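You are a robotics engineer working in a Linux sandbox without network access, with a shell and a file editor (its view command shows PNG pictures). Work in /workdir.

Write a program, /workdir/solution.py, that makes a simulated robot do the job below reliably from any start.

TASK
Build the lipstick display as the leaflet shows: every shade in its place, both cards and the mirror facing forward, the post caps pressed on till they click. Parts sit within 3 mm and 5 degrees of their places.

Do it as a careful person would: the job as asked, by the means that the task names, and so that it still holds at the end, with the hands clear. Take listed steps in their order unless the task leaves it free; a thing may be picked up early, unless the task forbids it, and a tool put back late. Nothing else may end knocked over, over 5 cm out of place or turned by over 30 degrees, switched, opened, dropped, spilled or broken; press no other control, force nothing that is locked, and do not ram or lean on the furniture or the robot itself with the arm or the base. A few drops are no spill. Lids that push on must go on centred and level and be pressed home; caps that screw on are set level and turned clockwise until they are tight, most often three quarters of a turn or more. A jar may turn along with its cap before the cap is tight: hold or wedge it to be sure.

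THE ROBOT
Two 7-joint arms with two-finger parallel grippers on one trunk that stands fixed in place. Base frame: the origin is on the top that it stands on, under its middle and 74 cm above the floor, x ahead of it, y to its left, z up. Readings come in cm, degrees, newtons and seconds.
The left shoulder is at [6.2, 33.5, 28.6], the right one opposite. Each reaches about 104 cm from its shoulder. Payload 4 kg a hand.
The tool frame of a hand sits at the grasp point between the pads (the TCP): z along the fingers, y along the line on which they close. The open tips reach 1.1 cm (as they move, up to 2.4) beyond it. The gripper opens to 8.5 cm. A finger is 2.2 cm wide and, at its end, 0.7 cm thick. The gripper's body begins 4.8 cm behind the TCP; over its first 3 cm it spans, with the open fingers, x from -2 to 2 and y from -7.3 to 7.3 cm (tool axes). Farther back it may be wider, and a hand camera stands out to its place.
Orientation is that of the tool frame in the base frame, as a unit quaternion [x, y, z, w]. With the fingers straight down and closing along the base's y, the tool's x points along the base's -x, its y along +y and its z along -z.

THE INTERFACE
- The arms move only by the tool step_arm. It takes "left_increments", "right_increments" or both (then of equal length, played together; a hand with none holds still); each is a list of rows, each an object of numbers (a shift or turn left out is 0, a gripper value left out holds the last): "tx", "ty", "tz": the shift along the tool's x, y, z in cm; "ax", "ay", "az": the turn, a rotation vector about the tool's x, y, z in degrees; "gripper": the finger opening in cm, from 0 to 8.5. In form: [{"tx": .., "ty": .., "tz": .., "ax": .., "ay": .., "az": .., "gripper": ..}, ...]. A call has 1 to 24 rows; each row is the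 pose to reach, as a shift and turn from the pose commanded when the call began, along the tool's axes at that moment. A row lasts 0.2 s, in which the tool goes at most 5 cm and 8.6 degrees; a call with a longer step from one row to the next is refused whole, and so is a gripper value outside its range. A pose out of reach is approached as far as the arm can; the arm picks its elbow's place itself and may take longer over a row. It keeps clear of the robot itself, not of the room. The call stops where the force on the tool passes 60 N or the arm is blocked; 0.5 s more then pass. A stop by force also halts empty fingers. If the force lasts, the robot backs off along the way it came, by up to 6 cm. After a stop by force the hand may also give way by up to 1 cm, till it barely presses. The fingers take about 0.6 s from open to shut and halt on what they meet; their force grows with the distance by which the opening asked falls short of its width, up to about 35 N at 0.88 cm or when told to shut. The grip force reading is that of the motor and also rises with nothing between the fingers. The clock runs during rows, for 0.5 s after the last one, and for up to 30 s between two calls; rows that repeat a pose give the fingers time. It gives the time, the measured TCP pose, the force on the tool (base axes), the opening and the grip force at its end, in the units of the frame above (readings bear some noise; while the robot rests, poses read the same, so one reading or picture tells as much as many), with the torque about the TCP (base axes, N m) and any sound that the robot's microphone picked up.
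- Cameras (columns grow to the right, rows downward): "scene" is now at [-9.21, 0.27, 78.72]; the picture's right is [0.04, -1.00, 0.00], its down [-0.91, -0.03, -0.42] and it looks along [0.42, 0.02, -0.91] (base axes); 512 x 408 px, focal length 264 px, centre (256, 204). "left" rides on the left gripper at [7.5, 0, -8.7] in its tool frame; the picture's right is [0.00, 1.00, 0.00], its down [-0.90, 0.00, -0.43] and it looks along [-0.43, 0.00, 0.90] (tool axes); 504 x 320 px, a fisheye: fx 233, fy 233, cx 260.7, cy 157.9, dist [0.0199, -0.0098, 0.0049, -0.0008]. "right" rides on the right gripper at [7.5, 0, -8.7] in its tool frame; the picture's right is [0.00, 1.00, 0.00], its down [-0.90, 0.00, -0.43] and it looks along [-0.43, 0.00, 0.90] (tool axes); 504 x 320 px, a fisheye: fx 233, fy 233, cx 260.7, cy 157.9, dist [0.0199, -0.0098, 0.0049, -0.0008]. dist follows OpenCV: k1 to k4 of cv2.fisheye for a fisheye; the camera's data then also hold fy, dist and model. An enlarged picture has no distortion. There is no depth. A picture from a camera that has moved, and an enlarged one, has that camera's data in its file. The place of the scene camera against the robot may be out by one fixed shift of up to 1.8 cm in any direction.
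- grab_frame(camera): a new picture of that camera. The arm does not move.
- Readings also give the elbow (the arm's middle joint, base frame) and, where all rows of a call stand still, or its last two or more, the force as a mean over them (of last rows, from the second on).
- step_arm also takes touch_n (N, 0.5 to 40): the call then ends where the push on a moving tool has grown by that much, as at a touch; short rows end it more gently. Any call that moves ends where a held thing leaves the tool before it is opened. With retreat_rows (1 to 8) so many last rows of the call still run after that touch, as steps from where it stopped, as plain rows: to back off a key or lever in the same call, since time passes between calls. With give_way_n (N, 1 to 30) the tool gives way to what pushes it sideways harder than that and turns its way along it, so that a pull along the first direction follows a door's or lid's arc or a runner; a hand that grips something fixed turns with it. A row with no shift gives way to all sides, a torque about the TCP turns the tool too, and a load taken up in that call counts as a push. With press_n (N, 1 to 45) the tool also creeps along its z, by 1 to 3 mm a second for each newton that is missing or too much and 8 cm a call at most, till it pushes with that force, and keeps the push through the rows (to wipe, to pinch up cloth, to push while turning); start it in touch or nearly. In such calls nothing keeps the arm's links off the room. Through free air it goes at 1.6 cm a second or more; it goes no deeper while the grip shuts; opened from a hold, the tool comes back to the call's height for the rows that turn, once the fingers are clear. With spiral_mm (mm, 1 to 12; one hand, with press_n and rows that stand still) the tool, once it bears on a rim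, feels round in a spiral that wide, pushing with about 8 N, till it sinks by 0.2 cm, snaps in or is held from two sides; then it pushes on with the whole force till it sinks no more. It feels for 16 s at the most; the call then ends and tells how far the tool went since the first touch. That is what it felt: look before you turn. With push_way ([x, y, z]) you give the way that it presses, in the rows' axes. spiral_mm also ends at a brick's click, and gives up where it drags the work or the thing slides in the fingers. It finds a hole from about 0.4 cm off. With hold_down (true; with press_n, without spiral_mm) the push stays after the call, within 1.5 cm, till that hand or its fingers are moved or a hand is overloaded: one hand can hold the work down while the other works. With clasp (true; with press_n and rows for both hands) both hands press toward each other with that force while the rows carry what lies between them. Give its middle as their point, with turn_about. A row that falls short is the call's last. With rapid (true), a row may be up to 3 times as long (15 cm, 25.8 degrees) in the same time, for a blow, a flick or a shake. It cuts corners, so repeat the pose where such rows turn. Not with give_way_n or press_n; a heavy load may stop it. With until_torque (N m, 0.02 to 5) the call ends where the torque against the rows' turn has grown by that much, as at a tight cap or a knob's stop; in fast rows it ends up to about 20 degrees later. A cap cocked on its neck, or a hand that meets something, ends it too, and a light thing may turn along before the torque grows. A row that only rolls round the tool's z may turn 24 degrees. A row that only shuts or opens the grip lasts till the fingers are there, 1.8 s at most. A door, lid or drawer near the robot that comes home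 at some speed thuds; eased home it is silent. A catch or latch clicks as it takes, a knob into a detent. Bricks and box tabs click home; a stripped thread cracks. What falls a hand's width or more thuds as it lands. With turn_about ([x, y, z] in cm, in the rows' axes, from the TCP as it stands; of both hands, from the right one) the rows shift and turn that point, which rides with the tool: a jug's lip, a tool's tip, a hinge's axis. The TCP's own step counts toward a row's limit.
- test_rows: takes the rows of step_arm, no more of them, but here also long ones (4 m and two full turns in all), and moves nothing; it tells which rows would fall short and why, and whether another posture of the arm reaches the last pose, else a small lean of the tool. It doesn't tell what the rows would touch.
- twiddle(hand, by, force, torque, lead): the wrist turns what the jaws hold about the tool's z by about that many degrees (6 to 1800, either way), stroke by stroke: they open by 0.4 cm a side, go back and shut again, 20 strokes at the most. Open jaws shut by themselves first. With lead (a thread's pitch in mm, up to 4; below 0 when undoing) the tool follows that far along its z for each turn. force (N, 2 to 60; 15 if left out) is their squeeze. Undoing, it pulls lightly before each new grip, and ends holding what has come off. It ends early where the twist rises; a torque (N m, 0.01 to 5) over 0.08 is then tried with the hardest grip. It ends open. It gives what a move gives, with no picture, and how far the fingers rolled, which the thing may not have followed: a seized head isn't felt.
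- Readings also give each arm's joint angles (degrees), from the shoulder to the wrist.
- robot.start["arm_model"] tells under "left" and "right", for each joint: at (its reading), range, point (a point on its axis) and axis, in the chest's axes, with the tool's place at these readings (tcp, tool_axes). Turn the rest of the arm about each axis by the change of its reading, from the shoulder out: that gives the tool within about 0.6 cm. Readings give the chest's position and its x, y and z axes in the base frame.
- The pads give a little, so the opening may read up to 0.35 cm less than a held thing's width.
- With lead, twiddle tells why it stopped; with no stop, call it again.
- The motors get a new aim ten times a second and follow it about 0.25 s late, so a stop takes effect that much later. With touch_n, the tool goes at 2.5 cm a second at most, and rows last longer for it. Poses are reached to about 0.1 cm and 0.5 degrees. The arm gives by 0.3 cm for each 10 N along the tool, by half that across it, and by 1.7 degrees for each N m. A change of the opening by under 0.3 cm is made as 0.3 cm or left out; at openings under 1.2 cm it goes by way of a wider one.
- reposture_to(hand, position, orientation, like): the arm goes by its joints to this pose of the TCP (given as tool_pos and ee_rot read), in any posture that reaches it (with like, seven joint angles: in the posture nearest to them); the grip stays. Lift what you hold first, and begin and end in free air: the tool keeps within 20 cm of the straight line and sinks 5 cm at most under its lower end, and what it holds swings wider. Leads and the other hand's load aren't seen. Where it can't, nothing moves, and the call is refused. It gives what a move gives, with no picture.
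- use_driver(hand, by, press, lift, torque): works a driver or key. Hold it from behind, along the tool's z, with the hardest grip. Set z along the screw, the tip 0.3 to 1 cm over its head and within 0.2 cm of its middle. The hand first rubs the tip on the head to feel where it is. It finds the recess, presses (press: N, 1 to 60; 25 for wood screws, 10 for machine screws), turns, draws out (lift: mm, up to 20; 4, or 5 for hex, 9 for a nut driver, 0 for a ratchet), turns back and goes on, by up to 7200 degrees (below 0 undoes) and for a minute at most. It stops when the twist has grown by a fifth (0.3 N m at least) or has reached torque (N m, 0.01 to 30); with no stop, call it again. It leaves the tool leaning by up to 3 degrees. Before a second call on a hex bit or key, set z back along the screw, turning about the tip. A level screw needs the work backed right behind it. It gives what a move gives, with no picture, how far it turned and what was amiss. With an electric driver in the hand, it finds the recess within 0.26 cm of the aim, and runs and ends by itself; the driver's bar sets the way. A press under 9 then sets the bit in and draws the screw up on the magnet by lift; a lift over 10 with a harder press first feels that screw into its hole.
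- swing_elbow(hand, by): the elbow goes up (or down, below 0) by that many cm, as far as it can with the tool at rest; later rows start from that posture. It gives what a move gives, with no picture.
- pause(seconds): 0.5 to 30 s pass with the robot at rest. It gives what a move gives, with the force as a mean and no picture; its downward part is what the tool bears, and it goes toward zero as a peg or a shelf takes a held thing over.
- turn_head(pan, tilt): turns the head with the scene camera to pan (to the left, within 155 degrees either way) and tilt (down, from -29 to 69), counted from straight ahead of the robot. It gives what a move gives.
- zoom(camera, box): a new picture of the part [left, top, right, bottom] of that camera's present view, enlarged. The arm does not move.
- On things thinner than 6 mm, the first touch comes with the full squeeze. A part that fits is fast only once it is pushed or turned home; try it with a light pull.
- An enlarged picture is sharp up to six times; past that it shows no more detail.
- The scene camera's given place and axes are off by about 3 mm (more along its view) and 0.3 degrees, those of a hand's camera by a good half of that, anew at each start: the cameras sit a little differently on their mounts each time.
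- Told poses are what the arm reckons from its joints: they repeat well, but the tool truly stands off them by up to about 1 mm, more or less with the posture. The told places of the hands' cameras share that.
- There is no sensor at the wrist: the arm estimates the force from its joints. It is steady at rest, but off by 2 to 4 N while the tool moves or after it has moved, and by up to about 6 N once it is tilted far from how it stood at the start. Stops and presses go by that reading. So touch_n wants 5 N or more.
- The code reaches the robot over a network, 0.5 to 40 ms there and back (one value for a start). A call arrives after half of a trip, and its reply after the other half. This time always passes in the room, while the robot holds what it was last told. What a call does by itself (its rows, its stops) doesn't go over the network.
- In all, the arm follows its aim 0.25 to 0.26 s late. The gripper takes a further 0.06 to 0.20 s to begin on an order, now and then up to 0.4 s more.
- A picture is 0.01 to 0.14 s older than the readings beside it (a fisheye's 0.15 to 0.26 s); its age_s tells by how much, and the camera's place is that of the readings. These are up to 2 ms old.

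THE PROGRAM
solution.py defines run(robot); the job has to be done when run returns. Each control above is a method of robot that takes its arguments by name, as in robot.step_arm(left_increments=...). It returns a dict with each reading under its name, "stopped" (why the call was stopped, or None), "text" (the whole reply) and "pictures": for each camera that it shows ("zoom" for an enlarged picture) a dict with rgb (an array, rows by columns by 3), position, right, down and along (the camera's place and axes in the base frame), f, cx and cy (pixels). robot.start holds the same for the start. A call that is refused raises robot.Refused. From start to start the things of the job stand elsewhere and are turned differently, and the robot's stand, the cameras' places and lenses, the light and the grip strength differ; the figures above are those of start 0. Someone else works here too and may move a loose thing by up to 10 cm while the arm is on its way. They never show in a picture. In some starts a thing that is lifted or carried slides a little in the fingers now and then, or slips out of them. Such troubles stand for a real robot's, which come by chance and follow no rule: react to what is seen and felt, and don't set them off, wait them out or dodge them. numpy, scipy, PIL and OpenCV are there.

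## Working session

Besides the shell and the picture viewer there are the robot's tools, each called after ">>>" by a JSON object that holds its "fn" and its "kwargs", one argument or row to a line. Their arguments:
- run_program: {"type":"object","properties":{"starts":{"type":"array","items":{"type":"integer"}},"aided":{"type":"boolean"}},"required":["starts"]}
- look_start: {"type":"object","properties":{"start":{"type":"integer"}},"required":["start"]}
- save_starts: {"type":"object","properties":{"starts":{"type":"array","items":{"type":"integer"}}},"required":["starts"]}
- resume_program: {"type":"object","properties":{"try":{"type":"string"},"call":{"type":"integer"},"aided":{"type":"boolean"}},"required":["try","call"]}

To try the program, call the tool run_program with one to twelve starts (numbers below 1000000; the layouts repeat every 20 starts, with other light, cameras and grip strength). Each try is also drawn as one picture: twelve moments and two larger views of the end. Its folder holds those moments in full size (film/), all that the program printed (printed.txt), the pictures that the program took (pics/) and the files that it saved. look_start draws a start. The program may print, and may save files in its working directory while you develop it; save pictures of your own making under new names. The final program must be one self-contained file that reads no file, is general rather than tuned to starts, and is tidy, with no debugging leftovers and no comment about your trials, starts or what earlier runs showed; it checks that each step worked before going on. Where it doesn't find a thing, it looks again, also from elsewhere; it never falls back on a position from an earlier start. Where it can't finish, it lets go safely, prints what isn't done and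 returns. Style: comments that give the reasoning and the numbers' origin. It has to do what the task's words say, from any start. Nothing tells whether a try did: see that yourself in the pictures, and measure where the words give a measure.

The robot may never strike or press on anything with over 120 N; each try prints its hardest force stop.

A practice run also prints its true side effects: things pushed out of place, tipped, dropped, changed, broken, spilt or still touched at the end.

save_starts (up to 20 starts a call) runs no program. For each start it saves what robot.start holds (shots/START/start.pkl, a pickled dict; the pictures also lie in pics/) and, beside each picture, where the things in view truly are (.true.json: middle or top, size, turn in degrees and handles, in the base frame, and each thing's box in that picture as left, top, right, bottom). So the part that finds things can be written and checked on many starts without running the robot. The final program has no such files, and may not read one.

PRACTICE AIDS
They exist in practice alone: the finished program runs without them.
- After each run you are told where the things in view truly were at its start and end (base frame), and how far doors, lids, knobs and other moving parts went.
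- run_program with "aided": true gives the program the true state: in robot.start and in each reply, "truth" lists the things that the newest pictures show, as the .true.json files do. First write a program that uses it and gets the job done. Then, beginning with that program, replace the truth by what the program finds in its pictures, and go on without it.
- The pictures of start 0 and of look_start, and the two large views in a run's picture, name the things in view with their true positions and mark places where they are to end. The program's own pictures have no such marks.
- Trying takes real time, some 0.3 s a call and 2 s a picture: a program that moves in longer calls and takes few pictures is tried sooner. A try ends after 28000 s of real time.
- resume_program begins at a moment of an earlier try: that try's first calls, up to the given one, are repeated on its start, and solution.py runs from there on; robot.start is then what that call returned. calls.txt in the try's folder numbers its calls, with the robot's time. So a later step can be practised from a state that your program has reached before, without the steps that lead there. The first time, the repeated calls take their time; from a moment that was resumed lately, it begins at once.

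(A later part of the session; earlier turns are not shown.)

```bash
cd /workdir; cat src/d_shapes.py src/e_parts.py
```

```text
# ---------------------------------------------------------------------------------------------------------------------
# Shapes: every thing is a few boxes, drums and balls. They serve both to find it in a picture and to keep clear of it.
# ---------------------------------------------------------------------------------------------------------------------

@dataclass
class Solid:
    shape: str              # "box", "drum" or "ball"; one of no height is a mere outline, such as the rim of a hole
    frame: np.ndarray       # its middle and axes in the frame of its thing
    half: np.ndarray
    sharp: bool = True      # whether its edges are known well enough to go by
    bevel: float = 0.0      # the radius to which a box's edges are rounded

    def gaps(self, points):
        """How far the points lie outside it (below 0: inside)."""
        local = np.abs(carry(inverse(self.frame), points))
        if self.shape == "ball":
            return norm(local) - self.half[0]
        over = local - self.half
        if self.shape == "drum":
            over = np.stack([norm(local[..., :2]) - self.half[0], over[..., 2]], -1)
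        return norm(np.maximum(over, 0)) + np.minimum(over.max(-1), 0)

    def hides(self, points, eye):
        """Which points it hides from the eye. It is taken a little thinner, so that it does not hide its own edges."""
        half = self.half - 0.04 - 0.3 * self.bevel
        if half.min() <= 0:
            return np.zeros(len(points), bool)
        start = carry(inverse(self.frame), points)
        way = carry(inverse(self.frame), eye) - start + 1e-9
        ends = np.sort([(-half - start) / way, (half - start) / way], axis=0)
        enter, leave = ends[0].max(-1), ends[1].min(-1)
        if self.shape != "box":
            axes = slice(0, 3 if self.shape == "ball" else 2)
            square = (way[:, axes] ** 2).sum(-1)
            middle = -(start * way)[:, axes].sum(-1) / square
            chord = middle ** 2 - ((start[:, axes] ** 2).sum(-1) - half[0] ** 2) / square
            chord = np.sign(chord) * np.sqrt(np.abs(chord))
            enter, leave = np.maximum(enter, middle - chord), np.minimum(leave, middle + chord)
        return np.maximum(enter, 0) < np.minimum(leave, 1)

    def edges(self, eye):
        """Points on the edges that face the eye, and the direction of the edge at each."""
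        eye, half, axes, found = carry(inverse(self.frame), eye), self.half, np.eye(3), []

        def line(middle, axis):
            reach = max(half[axis] - 0.15, half[axis] / 3)      # corners are rounded off
            steps = np.linspace(-reach, reach, 8 if reach < 3 else 16)
            found.append((middle + steps[:, None] * axes[axis], np.tile(axes[axis], (len(steps), 1))))

        angles = np.radians(np.arange(0, 360, 12))
        ring = np.c_[np.cos(angles), np.sin(angles), 0 * angles]
        levels = (1, -1) if half[2] else (1,)
        if self.shape == "box":
            for axis in range(3 if half[2] else 2):
                one, two = (other for other in range(3) if other != axis)
                for a, b in itertools.product((1, -1), levels if two == 2 else (1, -1)):
                    faces = int(a * eye[one] > half[one]) + int(b * eye[two] > half[two])
                    outward = a * axes[one] + b * axes[two]
                    core = outward * (half - self.bevel)
                    if faces == 1:      # an outline lies where the line of sight grazes the rounding
                        graze = np.cross(axes[axis], eye - core)
                        outward = graze * np.sign(graze @ outward)
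                    if faces:
                        line(core + self.bevel * unit(outward), axis)
        elif self.shape == "drum":
            for level in levels:
                seen = (ring @ eye > half[0]) | (level * eye[2] > half[2])
                found.append((half[0] * ring[seen] + level * half[2] * UP, np.cross(UP, ring[seen])))
            if half[2] and norm(eye[:2]) > half[0]:
                for side in (1, -1):
                    angle = np.arctan2(eye[1], eye[0]) + side * np.arccos(half[0] / norm(eye[:2]))
                    line(half[0] * np.array([np.cos(angle), np.sin(angle), 0]), 2)
        else:
            toward, share = unit(eye), half[0] / norm(eye)
            across = unit(np.cross(toward, (0.6, 0.8, 0)))
            ring = ring @ np.array([across, np.cross(toward, across), toward])
            found.append((half[0] * (share * toward + np.sqrt(1 - share ** 2) * ring), np.cross(toward, ring)))
        points, ways = (np.vstack([np.zeros((0, 3))] + [pair[i] for pair in found]) for i in (0, 1))
        return carry(self.frame, points), ways @ self.frame[:3, :3].T

    def skin(self, spacing):
        """Points all over its surface."""
        steps = [np.linspace(-1, 1, int(np.ceil(2 * half / spacing)) + 1 + (self.shape != "box")) for half in self.half]
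        grid = np.array(list(itertools.product(*steps)))
        grid = grid[np.abs(grid).max(-1) == 1]
        if self.shape != "box":
            axes = slice(0, 3 if self.shape == "ball" else 2)
            grid[:, axes] = unit(grid[:, axes]) * np.abs(grid[:, axes]).max(-1, keepdims=True)
        return carry(self.frame, grid * self.half)


def box(depth, width, low, high, x=0.0, y=0.0, sharp=True, bevel=0.0):
    return Solid("box", shift(x, y, (low + high) / 2), np.array([depth, width, high - low]) / 2, sharp, bevel)


def drum(diameter, low, high, x=0.0, y=0.0, sharp=True):
    return Solid("drum", shift(x, y, (low + high) / 2), np.array([diameter, diameter, high - low]) / 2, sharp)


def placed(solids, frame):
    return [Solid(solid.shape, frame @ solid.frame, solid.half, solid.sharp, solid.bevel) for solid in solids]


def finger_reach(opening):
    """How far the fingertips reach beyond the TCP: they swing on links of 5.75 cm, from 1.1 cm when open to 2.4."""
    return np.sqrt(5.75 ** 2 - (3.7 - (8.54 - opening) / 2) ** 2) - 3.3


@lru_cache
def finger_solids(opening, grown=0.0):
    """The fingers and the body between them in the tool frame, as measured in pictures that the other hand took."""
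    tip, inner = finger_reach(opening), opening / 2
    solids = [box(3.8, 8.4, -9.7, -4.8)]
    for side in (1, -1):
        solids += [box(2.2, 0.7, tip - 0.7, tip, y=side * (inner + 0.35)),
                   box(2.2, 1.35, tip - 4.4, tip - 0.7, y=side * (inner + 0.675)),
                   box(2.8, 2.4, tip - 5.6, tip - 4.3, y=side * (inner + 1.5))]
        # Each finger's two links, as bars between their joints.
        for depth, *joints in ((2.8, (inner + 2.4, tip - 5.1), (6.05, -7.3)),
                               (3.8, (inner + 0.7, tip - 4.6), (1.3, -6.7))):
            start, end = (np.array([0, side * y, z]) for y, z in joints)
            lean = np.degrees(np.arctan2(start[1] - end[1], end[2] - start[2]))
            solids.append(Solid("box", shift(*(start + end) / 2) @ turn(x=lean),
                                np.array([depth / 2, 0.6, norm(end - start) / 2 + 0.45])))
    return [Solid(solid.shape, solid.frame, solid.half + grown) for solid in solids]


@lru_cache
def hand_solids(opening):
    """The fingers, the wrist, a counterweight and the two cameras."""
    return finger_solids(opening) + [drum(7.5, -13, -9.7), drum(9.2, -31, -13), box(2.5, 2.6, -12, -8, x=-4.25),
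                                     box(6.1, 2.6, -12.5, -9, x=6.75), box(4.1, 9.2, -18, -13, x=5.75)]


# ---------------------------------------------------------------------------------------------------------------------
# The things of the job, as measured in enlarged pictures. A thing's frame lies at the middle of its foot, with z up
# and its face toward -x.
# ---------------------------------------------------------------------------------------------------------------------

# Red, green and blue as shares of those of the bare table.
COLOURS = {"red": (0.99, 0.30, 0.32), "orange": (1.2, 0.57, 0.46), "pink": (1.18, 0.74, 0.95),
           "purple": (0.5, 0.33, 0.48), "beige": (1.03, 0.76, 0.64), "brown": (0.56, 0.39, 0.34),
           "gold": (1.1, 0.92, 0.55), "rose": (1.11, 0.92, 0.96), "wood": (0.72, 0.6, 0.45)}
# The shades from left to right, as the leaflet's view from above shows them.
LIPSTICK_SHADES = ("red", "orange", "pink", "purple", "beige", "brown")
GLOSS_SHADES = ("pink", "orange", "red", "purple")

BASE_TOP, SOCKET_TOP, RACK_TOP, RACK_FLOOR = 2.6, 3.8, 2.3, 0.5
RINGS = [(-4.2, 9 - 3.6 * i) for i in range(6)]
SOCKETS = [(6.2, 11.5), (6.2, -11.5)]
RISER_PLACE, POT_PLACE, MIRROR_PLACE, STRIP_PLACE = (1, 0), (0, 12.8), (0, -12.8), (-7.3, 0)
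RISER_HOLES = [(0, 6 - 4 * i) for i in range(4)]
RACK_PLACES = [(0, 8.5), (0, 2.5), (0, -7), (4.3, 0), (-4.3, 0)]     # the posts, mirror, header card and shade strip
RISER_TOP, POST_TOP, HEADER_HEIGHT, CAP_TOP = 4.4, 16.0, 7.0, 2.3
FLOOR, GROOVE, PEG, HOLE = 0.8, 7.2, 0.8, 1.8
QUARTERS = (0, 90, 180, 270)


@dataclass
class Patch:
    """Points of a thing that show a colour, or with wanted=False points beside it that show any other."""
    colour: str
    points: np.ndarray
    wanted: bool = True


@dataclass
class Grasp:
    hand: np.ndarray        # the tool's pose in the thing's frame
    width: float
    cost: float


@dataclass(eq=False)
class Thing:
    name: str
    solids: list
    patches: list = ()
    grasps: list = ()
    period: float = 360.0       # the turn about z after which it has the same shape; 0 if it is round
    slack: tuple = (1.3, 4)     # how much sliding and swinging between the pads to look for in a picture
    flanks: list = ()           # for each way to lie: its turn about z before it falls on its back, and what then shows
    low_grasps: list = ()       # the grasps for when it lies
    marks: list = ()            # outlines that tell its sides apart
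    pose: np.ndarray = None     # None while it is held or lost
    haunts: tuple = ()          # where to look first once it is lost

    @cached_property
    def skin(self):
        spacing = 0.5 if max(solid.half.max() for solid in self.solids) < 20 else 1.5
        return np.vstack([solid.skin(spacing) for solid in self.solids if solid.half.all()])

    @cached_property
    def corners(self):
        return lattice(*zip(self.skin.min(0), self.skin.max(0)))

    @cached_property
    def middle(self):
        return self.corners.mean(0)

    @property
    def fallen(self):
        return lies(self.pose)

    def stances(self):
        """How it can stand with its middle over the origin."""
        step = 15 if self.period == 90 else 5
        return [turn(z=yaw) for yaw in np.arange(-self.period / 2, self.period / 2, step)] or [np.eye(4)]

    def lying(self, roll=0, step=10):
        """How it can lie with its middle over the origin."""
        frame = shift(x=-self.middle[2]) @ turn(y=90) @ turn(z=roll)
        return [turn(z=yaw) @ shift(z=-carry(frame, self.skin)[:, 2].min()) @ frame for yaw in range(0, 360, step)]

    def spins(self):
        """The turns that make no difference to how it is held or placed."""
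        return [turn(z=yaw) for yaw in range(0, 360, {0: 15, 180: 180}.get(self.period, 360))]


def lies(frame):
    return tilt_of(frame) > 45


def circle(radius, z, x=0.0, y=0.0, count=12):
    angles = np.arange(count) * 2 * np.pi / count
    return np.c_[x + radius * np.cos(angles), y + radius * np.sin(angles), np.full(count, z)]


def lattice(xs, ys, zs):
    return np.array(list(itertools.product(xs, ys, zs)), float)


def grasps(width, yaws, heights, pitches=(0, 10, -10, 20, -20, 30, -30, 40, 50), offset=0.0):
    """Grasps from above with the fingertips at one of the heights (the first holds best), upright or leaning about
    the middle of the pads' last 1.8 cm. offset moves the hand along the thing toward its camera's side."""
    return sorted((Grasp(shift(z=height + 0.9) @ turn(z=yaw) @ shift(x=-offset) @ fingers_down(0, pitch)
                         @ shift(z=0.9 - finger_reach(width)), width, abs(pitch) / 15 + 0.5 * rank)
                   for yaw in yaws for rank, height in enumerate(heights) for pitch in pitches),
                  key=lambda grasp: grasp.cost)


def low_grasps(width, yaws, height, thickness=None, length=None):
    """Grasps for a lying thing. The leaning ones share the quarter turn between taking it and setting it upright; the
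    others, across it or from end to end, only get it out of a tight place. Lying or standing, the corners of the
    fingertips, 1.1 cm from their middle, stay 0.2 cm over the table."""
    result = []
    for yaw, pitch in itertools.product(yaws, (45, -45, 60, -60, -70, 90, -90, 120, -120)):
        sine, cosine = np.abs([np.sin(np.radians(pitch)), np.cos(np.radians(pitch))])
        past_axis = min(((thickness or width) / 2 - 0.2 - 1.1 * cosine) / sine, 0.9)
        middle = max(height, 0.2 + 1.1 * sine + past_axis * cosine) if abs(pitch) < 90 else height
        hand = shift(z=middle) @ fingers_down(yaw, pitch) @ shift(z=past_axis - finger_reach(width))
        result.append(Grasp(hand, width, 0))
    for yaw, roll in itertools.product(yaws, (90, -90)) if length else ():
        hand = shift(z=length / 2) @ fingers_down(yaw, 90) @ turn(z=roll)
        result.append(Grasp(hand @ shift(z=width / 2 - 0.3 - finger_reach(length)), length, 1))
    return result


def lipstick(shade):
    """A tube with a chamfered top; the four outlines are the edges of its gold band and its label."""
    solids = [drum(2.08, 0.1, 7.04), drum(1.93, 7.04, 7.2, sharp=False), drum(1.78, 7.2, 7.2)]
    top = [Patch(shade, circle(0.35, 7.2, count=6)), Patch(shade, circle(0.8, 7.2)),
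           Patch(shade, circle(1.45, 7.2), False), Patch(shade, circle(2.2, 7.2), False),
           Patch("gold", circle(0.85, 7.8), False)]
    flank = [Patch(shade, lattice([-0.9], (-0.45, 0.45), (0.5, 1.4, 2.3))),
             Patch(shade, lattice([-0.9], (-0.45, 0.45), (5.2, 6, 6.7))),
             Patch(shade, lattice([-0.9], (-0.45, 0, 0.45), (3.85, 4.35)), False),
             Patch(shade, lattice([0], (-1.7, 1.7), (1, 3.6, 6.2)), False),
             Patch(shade, lattice([0], [0], (-1, 8.2)), False)]
    return Thing(f"{shade} lipstick", solids + [drum(2.08, z, z) for z in (2.96, 3.27, 3.55, 4.65)], top,
                 grasps(2.1, [0], (5.0, 5.7)), 0, flanks=[(0, flank)], low_grasps=low_grasps(2.1, [0], 4.8, length=7.2))


def gloss(shade):
    solids = [box(1.9, 1.9, 0, 5.28, bevel=0.18), box(1.9, 1.9, 5.2, 7.8, bevel=0.18), drum(1.4, 7.8, 7.8)]
    top = [Patch(shade, circle(0.35, 7.8, count=6)), Patch("gold", lattice((-0.7, 0.7), (-0.7, 0.7), [7.8])),
           Patch(shade, circle(1.1, 7.8), False)]
    flank = [Patch(shade, lattice([-0.95], (-0.5, 0.5), (0.5, 1.6, 2.7, 4.8))),
             Patch("gold", lattice([-0.95], (-0.5, 0.5), (5.7, 6.5, 7.3))),
             Patch(shade, lattice([0], (-1.6, 1.6), (1, 2.6, 4.2)), False)]
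    return Thing(f"{shade} gloss", solids, top, grasps(1.9, QUARTERS, (5.7, 6.3)), 90,
                 flanks=[(0, flank)], low_grasps=low_grasps(1.9, (0, 180), 6.2, length=7.8))


def cap():
    solids = [drum(2.4, 0, 1.1, sharp=False), drum(2.4, 0, 0), Solid("ball", shift(z=1.1), np.full(3, 1.2))]
    top = [Patch("dark", circle(0.7, 1.3, count=8)), Patch("bare", circle(2.2, 1.3)),
           Patch("dark", circle(2.2, 1.3), False)]
    return Thing("post cap", solids, top, grasps(2.4, [0], [0.25], [0]) + grasps(2.4, [0], [0.65], (20, -20, 30, 40, 50)),
                 0, (1.0, 0), low_grasps=low_grasps(2.4, [0], 0.7, length=CAP_TOP))


def pot():
    solids = [drum(3.62, 0, 5.4), drum(3.3, 5.4, 5.4), drum(2.9, 5.4, 6.8, sharp=False)]
    top = [Patch("speckled", circle(0.4, 6.0, count=6)), Patch("speckled", circle(1.0, 6.0)),
           Patch("bare", circle(2.6, 5.3)), Patch("speckled", circle(2.9, 5.3), False),
           Patch("tinted", circle(1.0, 6.0), False)]
    flank = [Patch("speckled", lattice([-0.8], (-0.8, 0, 0.8), (5.9, 6.4))),
             Patch("bare", lattice([-1.7], (-0.5, 0.5), (1, 2.5, 4)))]
    return Thing("wand pot", solids, top, grasps(3.6, [0], (3.0, 3.6)), 0,
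                 flanks=[(0, flank)], low_grasps=low_grasps(3.6, [0], 3.6))


def riser():
    holes = [y for _, y in RISER_HOLES]
    return Thing("gloss riser", [box(4, 17, 0, RISER_TOP)] + [box(2.04, 2.04, RISER_TOP, RISER_TOP, y=y) for y in holes],
                 [Patch("rose", lattice([x], range(-8, 9, 2), [RISER_TOP])) for x in (-1.5, 1.5)] +
                 [Patch("rose", lattice((-1, 0, 1), [y], [RISER_TOP])) for y in (-7.8, 0, 7.8)] +
                 [Patch("rose", lattice((-0.5, 0.5), holes, [RISER_TOP]), False),
                  Patch("rose", lattice((-2.6, 2.6), range(-8, 9, 2), [RISER_TOP]), False)],
                 grasps(4.0, (90, 270), [2.7]), 180)


def post():
    """Its groove is on its -y side."""
    solids = [box(2, 2.41, 0, POST_TOP, bevel=0.16), drum(0.69, POST_TOP, 16.7), drum(0.56, 16.78, 16.78),
              box(0.5, 0.66, POST_TOP, POST_TOP, y=-0.86)]
    top = [Patch("gold", lattice((-0.6, 0.6), (-0.7, 0, 0.7), [POST_TOP])), Patch("gold", circle(2.0, POST_TOP), False)]
    flank = [Patch("gold", lattice([-1], (-0.6, 0.6), np.arange(low, low + 4, 1.0))) for low in (0.5, 4.5, 8.5, 12.5)]
    flank += [Patch("gold", lattice([-0.5], (-2, 2), range(1, 16, 2)), False),
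              Patch("gold", lattice([-0.5], (-0.6, 0.6), (-1, 17.5)), False)]
    groove = Solid("box", shift(0, -1.205, POST_TOP - GROOVE / 2) @ turn(x=90), np.array([0.25, GROOVE / 2, 0]))
    return Thing("post", solids, top, grasps(2.0, (90, 270), [13.0]), flanks=[(0, flank)], marks=[groove],
                 low_grasps=low_grasps(2.4, (0, 180), 10, 2.0) + low_grasps(2.0, (90, 270), 10, 2.4))


def card(name, length, height, overlap):
    """The hand's camera sees a held card edge-on. With the card's end 1 cm beyond the camera, the end of its top edge
    stands out as one clean outline; its height and slope do not show."""
    return Thing(name, [box(0.3, length, 0, height)], slack=(0, 0),
                 grasps=grasps(0.3, (90, 270), [height - overlap], (0, -5, -10, -20), length / 2 - 8.5) +
                 grasps(0.3, (90, 270), [height - overlap], [8], length / 2 - 9.1))


def mirror():
    """Stem and back are rose. The hand's camera sees only the rim of a held mirror, the same however it has swung."""
    def flank(side):
        return [Patch("rose", lattice([0.4 * side], (-0.35, 0.35), (0.5, 1.5, 2.5))),
                Patch("rose", lattice([0.4 * side], (-0.35, 0.35), (3.5, 4.5, 5.5))),
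                Patch("rose", lattice([0.4 * side], (-1.5, 0, 1.5), (7.7, 9.2, 10.7)), side > 0),
                Patch("rose", lattice([0], (-1.4, 1.4), (1, 3, 5)), False), Patch("rose", lattice([0], [0], [-0.8]), False)]

    disc = Solid("drum", shift(z=9.2) @ turn(y=90), np.array([2.97, 2.97, 0.4]))
    return Thing("mirror", [box(0.8, 1.38, 0, 6.3), disc], slack=(1.3, 0),
                 grasps=grasps(0.8, (90, 270), (9.3, 10.0), (0, 10, 20, 30, 40, -10, -20, -30)),
                 flanks=[(0, flank(-1)), (180, flank(1))], low_grasps=low_grasps(1.38, (0, 180), 3.5, 0.8))


def base():
    solids = [box(17, 32, 0, BASE_TOP), box(4.16, 17.16, BASE_TOP, BASE_TOP, *RISER_PLACE),
              box(0.42, 21.8, BASE_TOP, BASE_TOP, *STRIP_PLACE), drum(3.76, BASE_TOP, BASE_TOP, *POT_PLACE),
              box(0.9, 1.5, BASE_TOP, BASE_TOP, *MIRROR_PLACE)]
    solids += [drum(diameter, BASE_TOP, BASE_TOP, *place) for place in RINGS for diameter in (2.96, 2.38)]
    for place in SOCKETS:
        solids += [box(3.32, 3.72, BASE_TOP, SOCKET_TOP, *place), box(2.12, 2.52, SOCKET_TOP, SOCKET_TOP, *place)]
    rings = np.vstack([circle(1.34, BASE_TOP, *place) for place in RINGS])
    beyond = np.vstack([circle(1.34, BASE_TOP, -4.2, y) for y in (12.6, -12.6)])
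    return Thing("base", solids, [Patch("tinted", rings[i:i + 24]) for i in (0, 24, 48)] +
                 [Patch("tinted", np.vstack([circle(0.6, BASE_TOP, *place, 4) for place in RINGS]), False),
                  Patch("tinted", beyond, False),
                  Patch("dark", lattice((-8, -6.4, -2, 4, 7.5), (-15, -7.2, 0, 7.2, 15), [BASE_TOP]))])


def rack():
    beside = [lattice((-7, 7), range(-12, 13, 4), [RACK_TOP]), lattice(range(-4, 5, 2), (-14, 14), [RACK_TOP])]
    return Thing("rack", [box(11, 25, 0, RACK_TOP)],
                 [Patch("wood", lattice((-5, -2.5, 2.5, 5), ys, [RACK_TOP])) for ys in ((-12, -11), (-4, 4), (11, 12))]
                 + [Patch("wood", np.vstack(beside), False)])


def leaflet():
    """An A3 sheet on a stand, leaning back by 30 degrees. The black view from above, low on its right, marks it."""
    def on_sheet(ys, zs):
        return carry(turn(y=30), lattice([0], ys, zs))

    across = (-19, -16, -13.4, -11, -7.8)
    return Thing("leaflet", placed([box(2.4, 44, -1, 30.7, x=0.4)], turn(y=30)),
                 [Patch("dark", on_sheet(across, (1.75, 7.5))), Patch("dark", on_sheet((-18.8, -7.8), (2.9, 4.6, 6.35))),
                  Patch("dark", on_sheet((-3, -1, 1, 3), (2.3, 2.9))),
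                  Patch("dark", on_sheet((-20.3, -6.2), (1.75, 4.6, 7.5)), False),
                  Patch("dark", on_sheet(across, (0.6, 10.4)), False)])


def robot_body(arms):
    """The arms' columns and the mast of the head, with 0.5 cm to spare."""
    columns = [drum(width, low, high, *arm.shoulder[:2]) for arm in arms
               for width, low, high in ((10.4, 0, 19), (14, 19, 36))]
    pole = Solid("drum", shift(-7.5, 0, 41.5) @ turn(y=-13.4), np.array([2.5, 2.5, 33]))
    return Thing("robot", columns + [drum(11, 0, 4.5), box(19, 6, 0, 11, x=-2), pole], pose=np.eye(4))
```

```bash
cd /workdir; cat src/f_fit.py src/g_search.py src/h_plan.py
```

```text
# ---------------------------------------------------------------------------------------------------------------------
# Fitting a shape to the edges in pictures
# ---------------------------------------------------------------------------------------------------------------------

def moved(frame, change):
    """The frame after a small change: a shift (first three numbers) and a turn along its own axes."""
    return frame @ shift(*change[:3]) @ turn(*change[3:])


class Edges:
    """The edges of a shape that one view should show, and how sharply the picture changes to either side of them."""
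    STEP = 0.5      # pixels between two samples across an edge

    def __init__(self, view, solids, frame, reach, screens=()):
        eye = carry(inverse(frame), view.eye)
        points, ways = map(np.vstack, zip(*(solid.edges(eye) for solid in solids if solid.sharp)))
        world = carry(frame, points)
        pixels = view.pixels(world)
        along = view.pixels(carry(frame, points + 0.01 * ways)) - pixels
        scale = view.focal / norm(world - view.eye)     # pixels in a cm
        keep = view.holds(pixels, 6) & (norm(along) > 0.002 * scale)        # an edge seen end-on tells nothing
        for solid in placed(solids, frame) + view.fingers + list(screens):
            keep[keep] = ~solid.hides(world[keep], view.eye)
        self.view, self.points, self.pixels, self.scale = view, points[keep], pixels[keep], scale[keep]
        along = unit(along[keep])
        self.across = along[:, ::-1] * (1, -1)
        half = int(reach * scale.mean() / self.STEP) + 6
        self.steps = np.arange(-half, half + 1) * self.STEP
        self.slope = np.zeros((len(self.points), len(self.steps)))
        if len(self.points):
            spots = self.pixels[:, None] + self.steps[:, None] * self.across[:, None]
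            profile = np.mean([sample(view.smooth, spots + tap * along[:, None]) for tap in (-3, -1.5, 0, 1.5, 3)], 0)
            self.slope[:, 1:-1] = norm(profile[:, 2:] - profile[:, :-2])
        # Weak and strong edges count nearly alike: gloss makes some very strong, and shade hides others.
        crest = cv2.dilate(self.slope, np.ones((1, 3))) == self.slope if len(self.points) else False
        self.crests = np.where(crest, self.slope ** 2 / (self.slope ** 2 + view.grain ** 2), 0)

    def offsets(self, frame, camera=None):
        """How far across themselves the edges move in the picture when the shape takes this pose."""
        return ((self.view.pixels(carry(frame, self.points), camera) - self.pixels) * self.across).sum(-1)

    def match(self, frame, window):
        """Takes for each point the best edge within about window cm of where this pose puts it."""
        spread = np.maximum(window * self.scale, 1.2)[:, None]
        worth = self.crests * np.exp(-0.5 * ((self.steps - self.offsets(frame)[:, None]) / spread) ** 2)
        rows, best = np.arange(len(worth)), np.clip(worth.argmax(1), 1, len(self.steps) - 2)
        before, at, after = (self.slope[rows, best + i] for i in (-1, 0, 1))
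        vertex = np.clip((after - before) / (2 * np.maximum(2 * at - before - after, 1e-9)), -1, 1)
        self.found, self.worth = self.steps[best] + self.STEP * vertex, worth[rows, best]

    def misses(self, frame, camera=None):
        """The matched edges' distances from the shape at this pose, in cm."""
        return (self.offsets(frame, camera) - self.found) / self.scale * np.sqrt(self.worth)


def fit(solids, frame, views, reach, screens=()):
    """The pose near frame at which the solids' edges lie best on those of the views, and the share of edges found.

    reach tells for each shift and turn along the frame's axes how far off the pose may be; 0 holds it fixed."""
    reach, first = np.array(reach, float), frame
    free = np.flatnonzero(reach)

    def changed(numbers):
        change = np.zeros(6)
        change[free] = numbers
        return moved(first, change)

    size = max(norm(solid.frame[:3, 3]) + norm(solid.half) for solid in solids)
    span = min(norm(reach[:3]) + np.radians(norm(reach[3:])) * size, 1.5)
    seen = [edges for edges in (Edges(view, solids, frame, span, screens) for view in views) if len(edges.points)]
    if not seen:
        return frame, 0.0
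    # First a search over the whole reach, with the edges' motion taken as linear, in rounds that narrow it down.
    rates = [np.array([edges.offsets(changed(step * 0.1)) * 10 for step in np.diag(reach[free])]) for edges in seen]
    count = max(int(6000 ** (1 / len(free))) // 2, 2)
    grid = np.array(list(itertools.product(np.linspace(-1, 1, 2 * min(count, 15) + 1), repeat=len(free))))
    numbers = np.zeros(len(free))
    for share in (1, 0.3):
        trials, score = numbers + share * grid, 0
        for edges, rate in zip(seen, rates):
            blur = max(share * np.abs(rate).max(0).mean() / count / edges.STEP / 2, 2)
            worth = cv2.GaussianBlur(edges.crests, (0, 1), blur) * blur
            spots = np.clip((trials @ rate - edges.steps[0]) / edges.STEP + 0.5, 0, len(edges.steps) - 1).astype(int)
            score = score + worth[np.arange(len(worth)), spots].sum(1)
        numbers = trials[np.argmax(score * (1 - 0.03 * (trials ** 2).sum(1)))]
    numbers = numbers * reach[free]
    for window in (0.06, 0.04, 0.03):
        frame = changed(numbers)
        seen = [edges for edges in (Edges(view, solids, frame, 0.2, screens) for view in views) if len(edges.points)]
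        if not seen:
            return first, 0.0
        for edges in seen:
            edges.match(frame, window)
        numbers = least_squares(
            lambda x: np.concatenate([edges.misses(changed(x)) for edges in seen] + [0.02 * x / reach[free]]),
            numbers, loss="soft_l1", f_scale=0.015, x_scale=reach[free]).x
    return changed(numbers), float(np.concatenate([edges.worth for edges in seen]).mean())


def support(solids, frame, views, screens):
    """How many more of the solids' edges the views bear out than not."""
    seen = [edges for edges in (Edges(view, solids, frame, 0.2, screens) for view in views) if len(edges.points)]
    for edges in seen:
        edges.match(frame, 0.04)
    return sum((2 * edges.worth - 1).sum() for edges in seen)


def fit_outline(solids, frame, views):
    """For a small dark thing on the table: the pose within 0.8 cm at which its outline covers the dark, and how well."""
    cell, margin, total = 0.05, 16, 0
    steps = np.arange(-60, 61) * cell
    middle = carry(frame, solids[-1].frame[:3, 3])
    for view in views:
        behind = middle + (middle - view.eye) * middle[2] / (view.eye[2] - middle[2])
        ground = (behind + lattice(steps, steps, [0])).reshape(len(steps), -1, 3)
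        inner = ground[margin:-margin, margin:-margin]
        hidden = np.any([solid.hides(inner.reshape(-1, 3), view.eye) for solid in placed(solids, frame)], axis=0)
        total += cv2.matchTemplate(-sample(view.smooth, view.pixels(ground)).sum(-1),
                                   hidden.reshape(inner.shape[:2]).astype(np.float32), cv2.TM_CCOEFF_NORMED)
    best = np.unravel_index(total.argmax(), total.shape)
    return shift(*(np.array(best) - margin) * cell) @ frame, float(total.max()) / len(views)


# ---------------------------------------------------------------------------------------------------------------------
# Searching the table by colour
# ---------------------------------------------------------------------------------------------------------------------

def table_colour(view):
    """The bare table's colour in a view: that of the lighter ones among its nearly grey pixels."""
    rgb = view.rgb[::6, ::6].reshape(-1, 3) + 4.0
    red, blue = np.log(rgb[:, 0] / rgb[:, 1]), np.log(rgb[:, 2] / rgb[:, 1])
    grey = rgb[(np.abs(red) < 0.25) & (np.abs(blue + 0.08) < 0.28)]
    grey = grey if len(grey) > 50 else rgb
    low, high = np.percentile(grey[:, 1], (50, 90))
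    return np.median(grey[(grey[:, 1] >= low) & (grey[:, 1] <= high)], axis=0) - 4


def likeness(view, colour):
    """How well each pixel fits a colour, from 0 to 1. Light and gloss change a colour's hue least."""
    if colour not in view.likenesses:
        rgb = cv2.GaussianBlur((view.rgb / table_colour(view)).astype(np.float32), (0, 0), 0.7)
        light = rgb.max(-1) + 0.02
        tint = (rgb[..., ::2] - rgb[..., 1:2]) / light[..., None]
        if colour == "dark":
            misfit = (light / 0.25) ** 2 + (norm(tint) * light / 0.05) ** 2
        elif colour == "bare":
            misfit = (np.log(light / 0.95) / 0.2) ** 2 + (norm(tint) / 0.04) ** 2
        elif colour == "tinted":
            misfit = (0.3 / (norm(tint) + 1e-3)) ** 2
        elif colour == "speckled":
            blur = 0.3 * view.focal / view.eye[2]       # the wands' tips are 0.3 cm thick
            spread = cv2.GaussianBlur(np.abs(light - cv2.GaussianBlur(light, (0, 0), blur)), (0, 0), blur)
            misfit = (0.16 / (spread + 1e-3)) ** 2 + (norm(cv2.GaussianBlur(tint, (0, 0), blur)) / 0.1) ** 2
        else:
            model = np.array(COLOURS[colour])
            aim = (model[::2] - model[1]) / model.max()
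            strength, hue = norm(aim), unit(aim)
            misfit = ((tint @ hue - strength) / (0.02 + 0.15 * strength)) ** 2 + (np.log(light / model.max()) / 0.2) ** 2 \
                + (tint @ (hue[1], -hue[0]) / (0.07 if colour in ("gold", "wood") else 0.03)) ** 2
        view.likenesses[colour] = (255 / (1 + (misfit / 4) ** 2)).astype(np.uint8)       # bytes, to save memory
    return view.likenesses[colour] / np.float32(255)


class Chart:
    """What several views show at a given height over a part of the table, laid over one another."""
    CELL = 0.2

    def __init__(self, views, low, high):
        self.views, self.low, self.layers = views, np.array(low[:2], float), {}
        self.shape = tuple(np.ceil((np.array(high[:2]) - self.low) / self.CELL).astype(int))
        self.places = self.low + self.CELL * np.stack(np.indices(self.shape), -1)

    def layer(self, colour, height):
        if (colour, height) not in self.layers:
            total = np.zeros(self.shape + (2,), np.float32)
            for view in self.views:
                lens = np.array([[view.focal, 0, view.middle[0]], [0, view.focal, view.middle[1]], [0, 0, 1]])
                cells = np.array([[0, self.CELL, self.low[0]], [self.CELL, 0, self.low[1]], [0, 0, height], [0, 0, 1]])
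                image = np.dstack([likeness(view, colour), np.ones_like(view.weight)]) * view.weight[..., None]
                total += cv2.warpPerspective(image, lens @ inverse(view.camera)[:3] @ cells, self.shape[::-1],
                                             flags=cv2.INTER_LINEAR | cv2.WARP_INVERSE_MAP)
            self.layers[colour, height] = total[..., 0] / (total[..., 1] + 0.05)
        return self.layers[colour, height]

    def score(self, patches, stance):
        """For each cell, how well a thing that stood there, turned like stance, would explain the colours."""
        result = np.ones(self.shape, np.float32)
        for patch in patches:
            mean = np.zeros(self.shape, np.float32)
            for x, y, z in carry(stance, patch.points):
                step = np.array([[1, 0, y / self.CELL], [0, 1, x / self.CELL]])
                mean += cv2.warpAffine(self.layer(patch.colour, round(z * 5) / 5), step, self.shape[::-1],
                                       flags=cv2.INTER_NEAREST | cv2.WARP_INVERSE_MAP) / len(patch.points)
            result *= mean if patch.wanted else 1 - mean
        return np.maximum(result, 0) ** (1 / sum(patch.wanted for patch in patches))

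    def search(self, patches, stances, taken=(), count=1, turns=1):
        """Scores and poses for the likeliest places outside the solids that are taken, each with its likeliest turns."""
        scores = np.array([self.score(patches, stance) for stance in stances])
        best, found = scores.max(0), []
        while len(found) < count * turns and best.max() > 0:
            cell = np.unravel_index(best.argmax(), self.shape)
            if all(solid.gaps(np.r_[self.places[cell], 1 + stances[0][2, 3]]) > 0.5 for solid in taken):
                here = scores[(slice(None), *cell)]
                found += [(float(here[i]), shift(*self.places[cell]) @ stances[i]) for i in np.argsort(-here)[:turns]]
            best[norm(self.places - self.places[cell]) < 2] = 0
        return found


# ---------------------------------------------------------------------------------------------------------------------
# Choosing arm, grasp and way
# ---------------------------------------------------------------------------------------------------------------------

LET_GO = 0.6        # the fingers open by this much more than a thing's width to let go of it
ROOMY, TIGHT = (2.0,), (1.3, 0.7)       # the room to keep round hand and load on the way
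OVER_PARTS = 9.5    # whatever travels stays above this height: the tallest loose part is 7.8 cm


def cloud_of(things):
    """Points on the things' surfaces, sorted by y so that those near a place are quickly cut out."""
    points = np.vstack([carry(thing.pose, thing.skin) for thing in things if thing.pose is not None])
    return np.asfortranarray(points[np.argsort(points[:, 1])])


def lowest(solids, hand):
    rows = hand[2] @ np.array([solid.frame for solid in solids])
    return np.min(rows[:, 3] - (np.abs(rows[:, :3]) * [solid.half for solid in solids]).sum(1))


def clearance(solids, hand, cloud, enough=1.0):
    """The gap between solids that ride on the hand and the cloud's points, or enough if it is wider."""
    if lowest(solids, hand) < 0.1:
        return -1.0
    frames = hand @ np.array([solid.frame for solid in solids])
    extents = np.einsum("nij,nj->ni", np.abs(frames[:, :3, :3]), [solid.half for solid in solids]) + enough
    lows, highs = frames[:, :3, 3] - extents, frames[:, :3, 3] + extents

    def within(points, low, high):
        x, _, z = (points := points[slice(*np.searchsorted(points[:, 1], (low[1], high[1])))]).T
        return points[(x > low[0]) & (x < high[0]) & (z > low[2]) & (z < high[2])]

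    cloud = within(cloud, lows.min(0), highs.max(0))
    for solid, low, high in zip(solids, lows, highs) if len(cloud) else ():
        near = within(cloud, low, high)
        if len(near) and enough > 0:
            enough = min(enough, solid.gaps(carry(inverse(hand), near)).min())
    return enough


def strain(arm, hand, opening, cloud, limit=np.inf):
    """How awkward a pose is for an arm, by its posture and the room around the hand; infinite if over the limit."""
    if hand[2, 2] > -0.4:       # leaning by over 65 degrees, the wrist would come near the table
        return np.inf
    cost = norm(hand[:2, 3] - arm.shoulder[:2]) / 50 + 2 * max(FOLDED + 2 - norm(wrist_of(hand) - arm.shoulder), 0) \
        + max(14 - arm.headroom(hand), 0) / 2
    for rise in (0, 4, 8):
        wrist_turn = arm.wrist_turn(shift(z=rise) @ hand) if cost < limit else None
        if wrist_turn is None or abs(wrist_turn) > 165:
            return np.inf
        cost += (wrist_turn / 350) ** 2
    gap = 1.0
    for rise in (0, 3, 6):
        gap = clearance(hand_solids(opening), shift(z=rise) @ hand, cloud, gap)
        if gap < 0.12 or cost + 6 * (1 - gap) ** 2 > limit:
            return np.inf
    return cost + 6 * (1 - gap) ** 2


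@dataclass
class Plan:
    arm: Arm
    grasp: Grasp
    spin: np.ndarray        # the thing's turn about its own axis that the grasp counts from
    opening: float
    place: np.ndarray       # where the thing, so turned, is to be let go
    cost: float


def plan_move(arms, thing, start, places, cloud, barred):
    """The least awkward way to take a thing at start and bring it to one of the places, or None. barred lists arms with
    poses that they have turned out not to reach."""
    def rate(hand, opening, limit):
        if any(other is arm and norm((wrist_of(hand) - wrist_of(bad))[:2]) < 3 for other, bad in barred):
            return np.inf
        return strain(arm, hand, opening, cloud, limit)

    best = Plan(None, None, None, 0, None, np.inf)
    for grasp, arm in itertools.product(thing.low_grasps if lies(start) else thing.grasps, arms):
        put, goal = best.cost - grasp.cost - 0.4, None      # no way of taking it costs less than 0.4
        for place in places if put > 0 else ():
            cost = rate(place @ grasp.hand, min(grasp.width + LET_GO, WIDE), put)
            put, goal = (cost, place) if cost < put else (put, goal)
        for (extra, toll), spin in itertools.product(((2.0, 0), (1.1, 1.0)), thing.spins() if goal is not None else ()):
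            cost, opening = grasp.cost + put + toll, min(grasp.width + extra, WIDE)
            cost += rate(start @ spin @ grasp.hand, opening, best.cost - cost)
            if cost < best.cost:
                best = Plan(arm, grasp, spin, opening, goal, cost)
    return best if best.arm else None


def arch(arm, start, goal, solids, cloud, room):
    """Straight up and round the shoulder to a pose over the goal, as low as leaves this room all round; or None."""
    def raised(hand, height, most=np.inf):
        return shift(z=min(max(height - hand[2, 3], 0), arm.headroom(hand), most)) @ hand

    def free(hand, room=room):
        return clearance(solids, hand, cloud, room + 0.1) > room

    for height in range(int(min(start[2, 3], goal[2, 3])), 48):
        first, last = raised(start, height), raised(goal, height)
        if any(high[2, 3] > low[2, 3] + GROOVE + 0.5 and not free(high, 0.1) for low, high in ((start, first), (goal, last))):
            break       # what is met past the depth of the deepest hole overhangs the way up
        if lowest(solids, last) > OVER_PARTS and free(last) and free(first):
            way = arm.swing(first, last)
            way = [raised(hand, height, 3 * min(i + 1, len(way) - 1 - i)) for i, hand in enumerate(way)]
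            if all(arm.wrist_turn(hand) is not None and lowest(solids, hand) > OVER_PARTS and free(hand) for hand in way):
                return [first] + way
    return None


def sidestep(arm, hand, solids, cloud, length):
    """For a pose that may be hemmed in: a rise over the parts and the level step that gains most room; or None."""
    if not length:
        return []
    over = shift(z=max(OVER_PARTS + 0.5 - lowest(solids, hand), 0)) @ hand
    steps = [shift(*step) @ over for step in circle(length, 0)]
    steps = [step for step in steps if all(
        arm.wrist_turn(frame) is not None and clearance(solids, frame, cloud) > 0.1
        for frame in (between(over, step, share) for share in np.linspace(0, 1, length // 2 + 1)))]
    rooms = [min(clearance(solids, shift(z=z) @ step, cloud, 8) for z in (0, 8)) for step in steps]
    return [over, steps[np.argmax(rooms)]] if steps else None


def ways(arm, start, goal, solids, cloud, rooms):
    """Lists of poses that lead from start to a pose over the goal, the roomiest and plainest first."""
    outs, backs = (lru_cache(partial(sidestep, arm, hand, solids, cloud)) for hand in (start, goal))
    for room, out, back in itertools.product(rooms, (0, 8, 16), (0, 8, 16)):
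        if outs(out) is not None and backs(back) is not None:
            way = arch(arm, ([start] + outs(out))[-1], ([goal] + backs(back))[-1], solids, cloud, room)
            if way:
                yield outs(out) + way + backs(back)[::-1]
```

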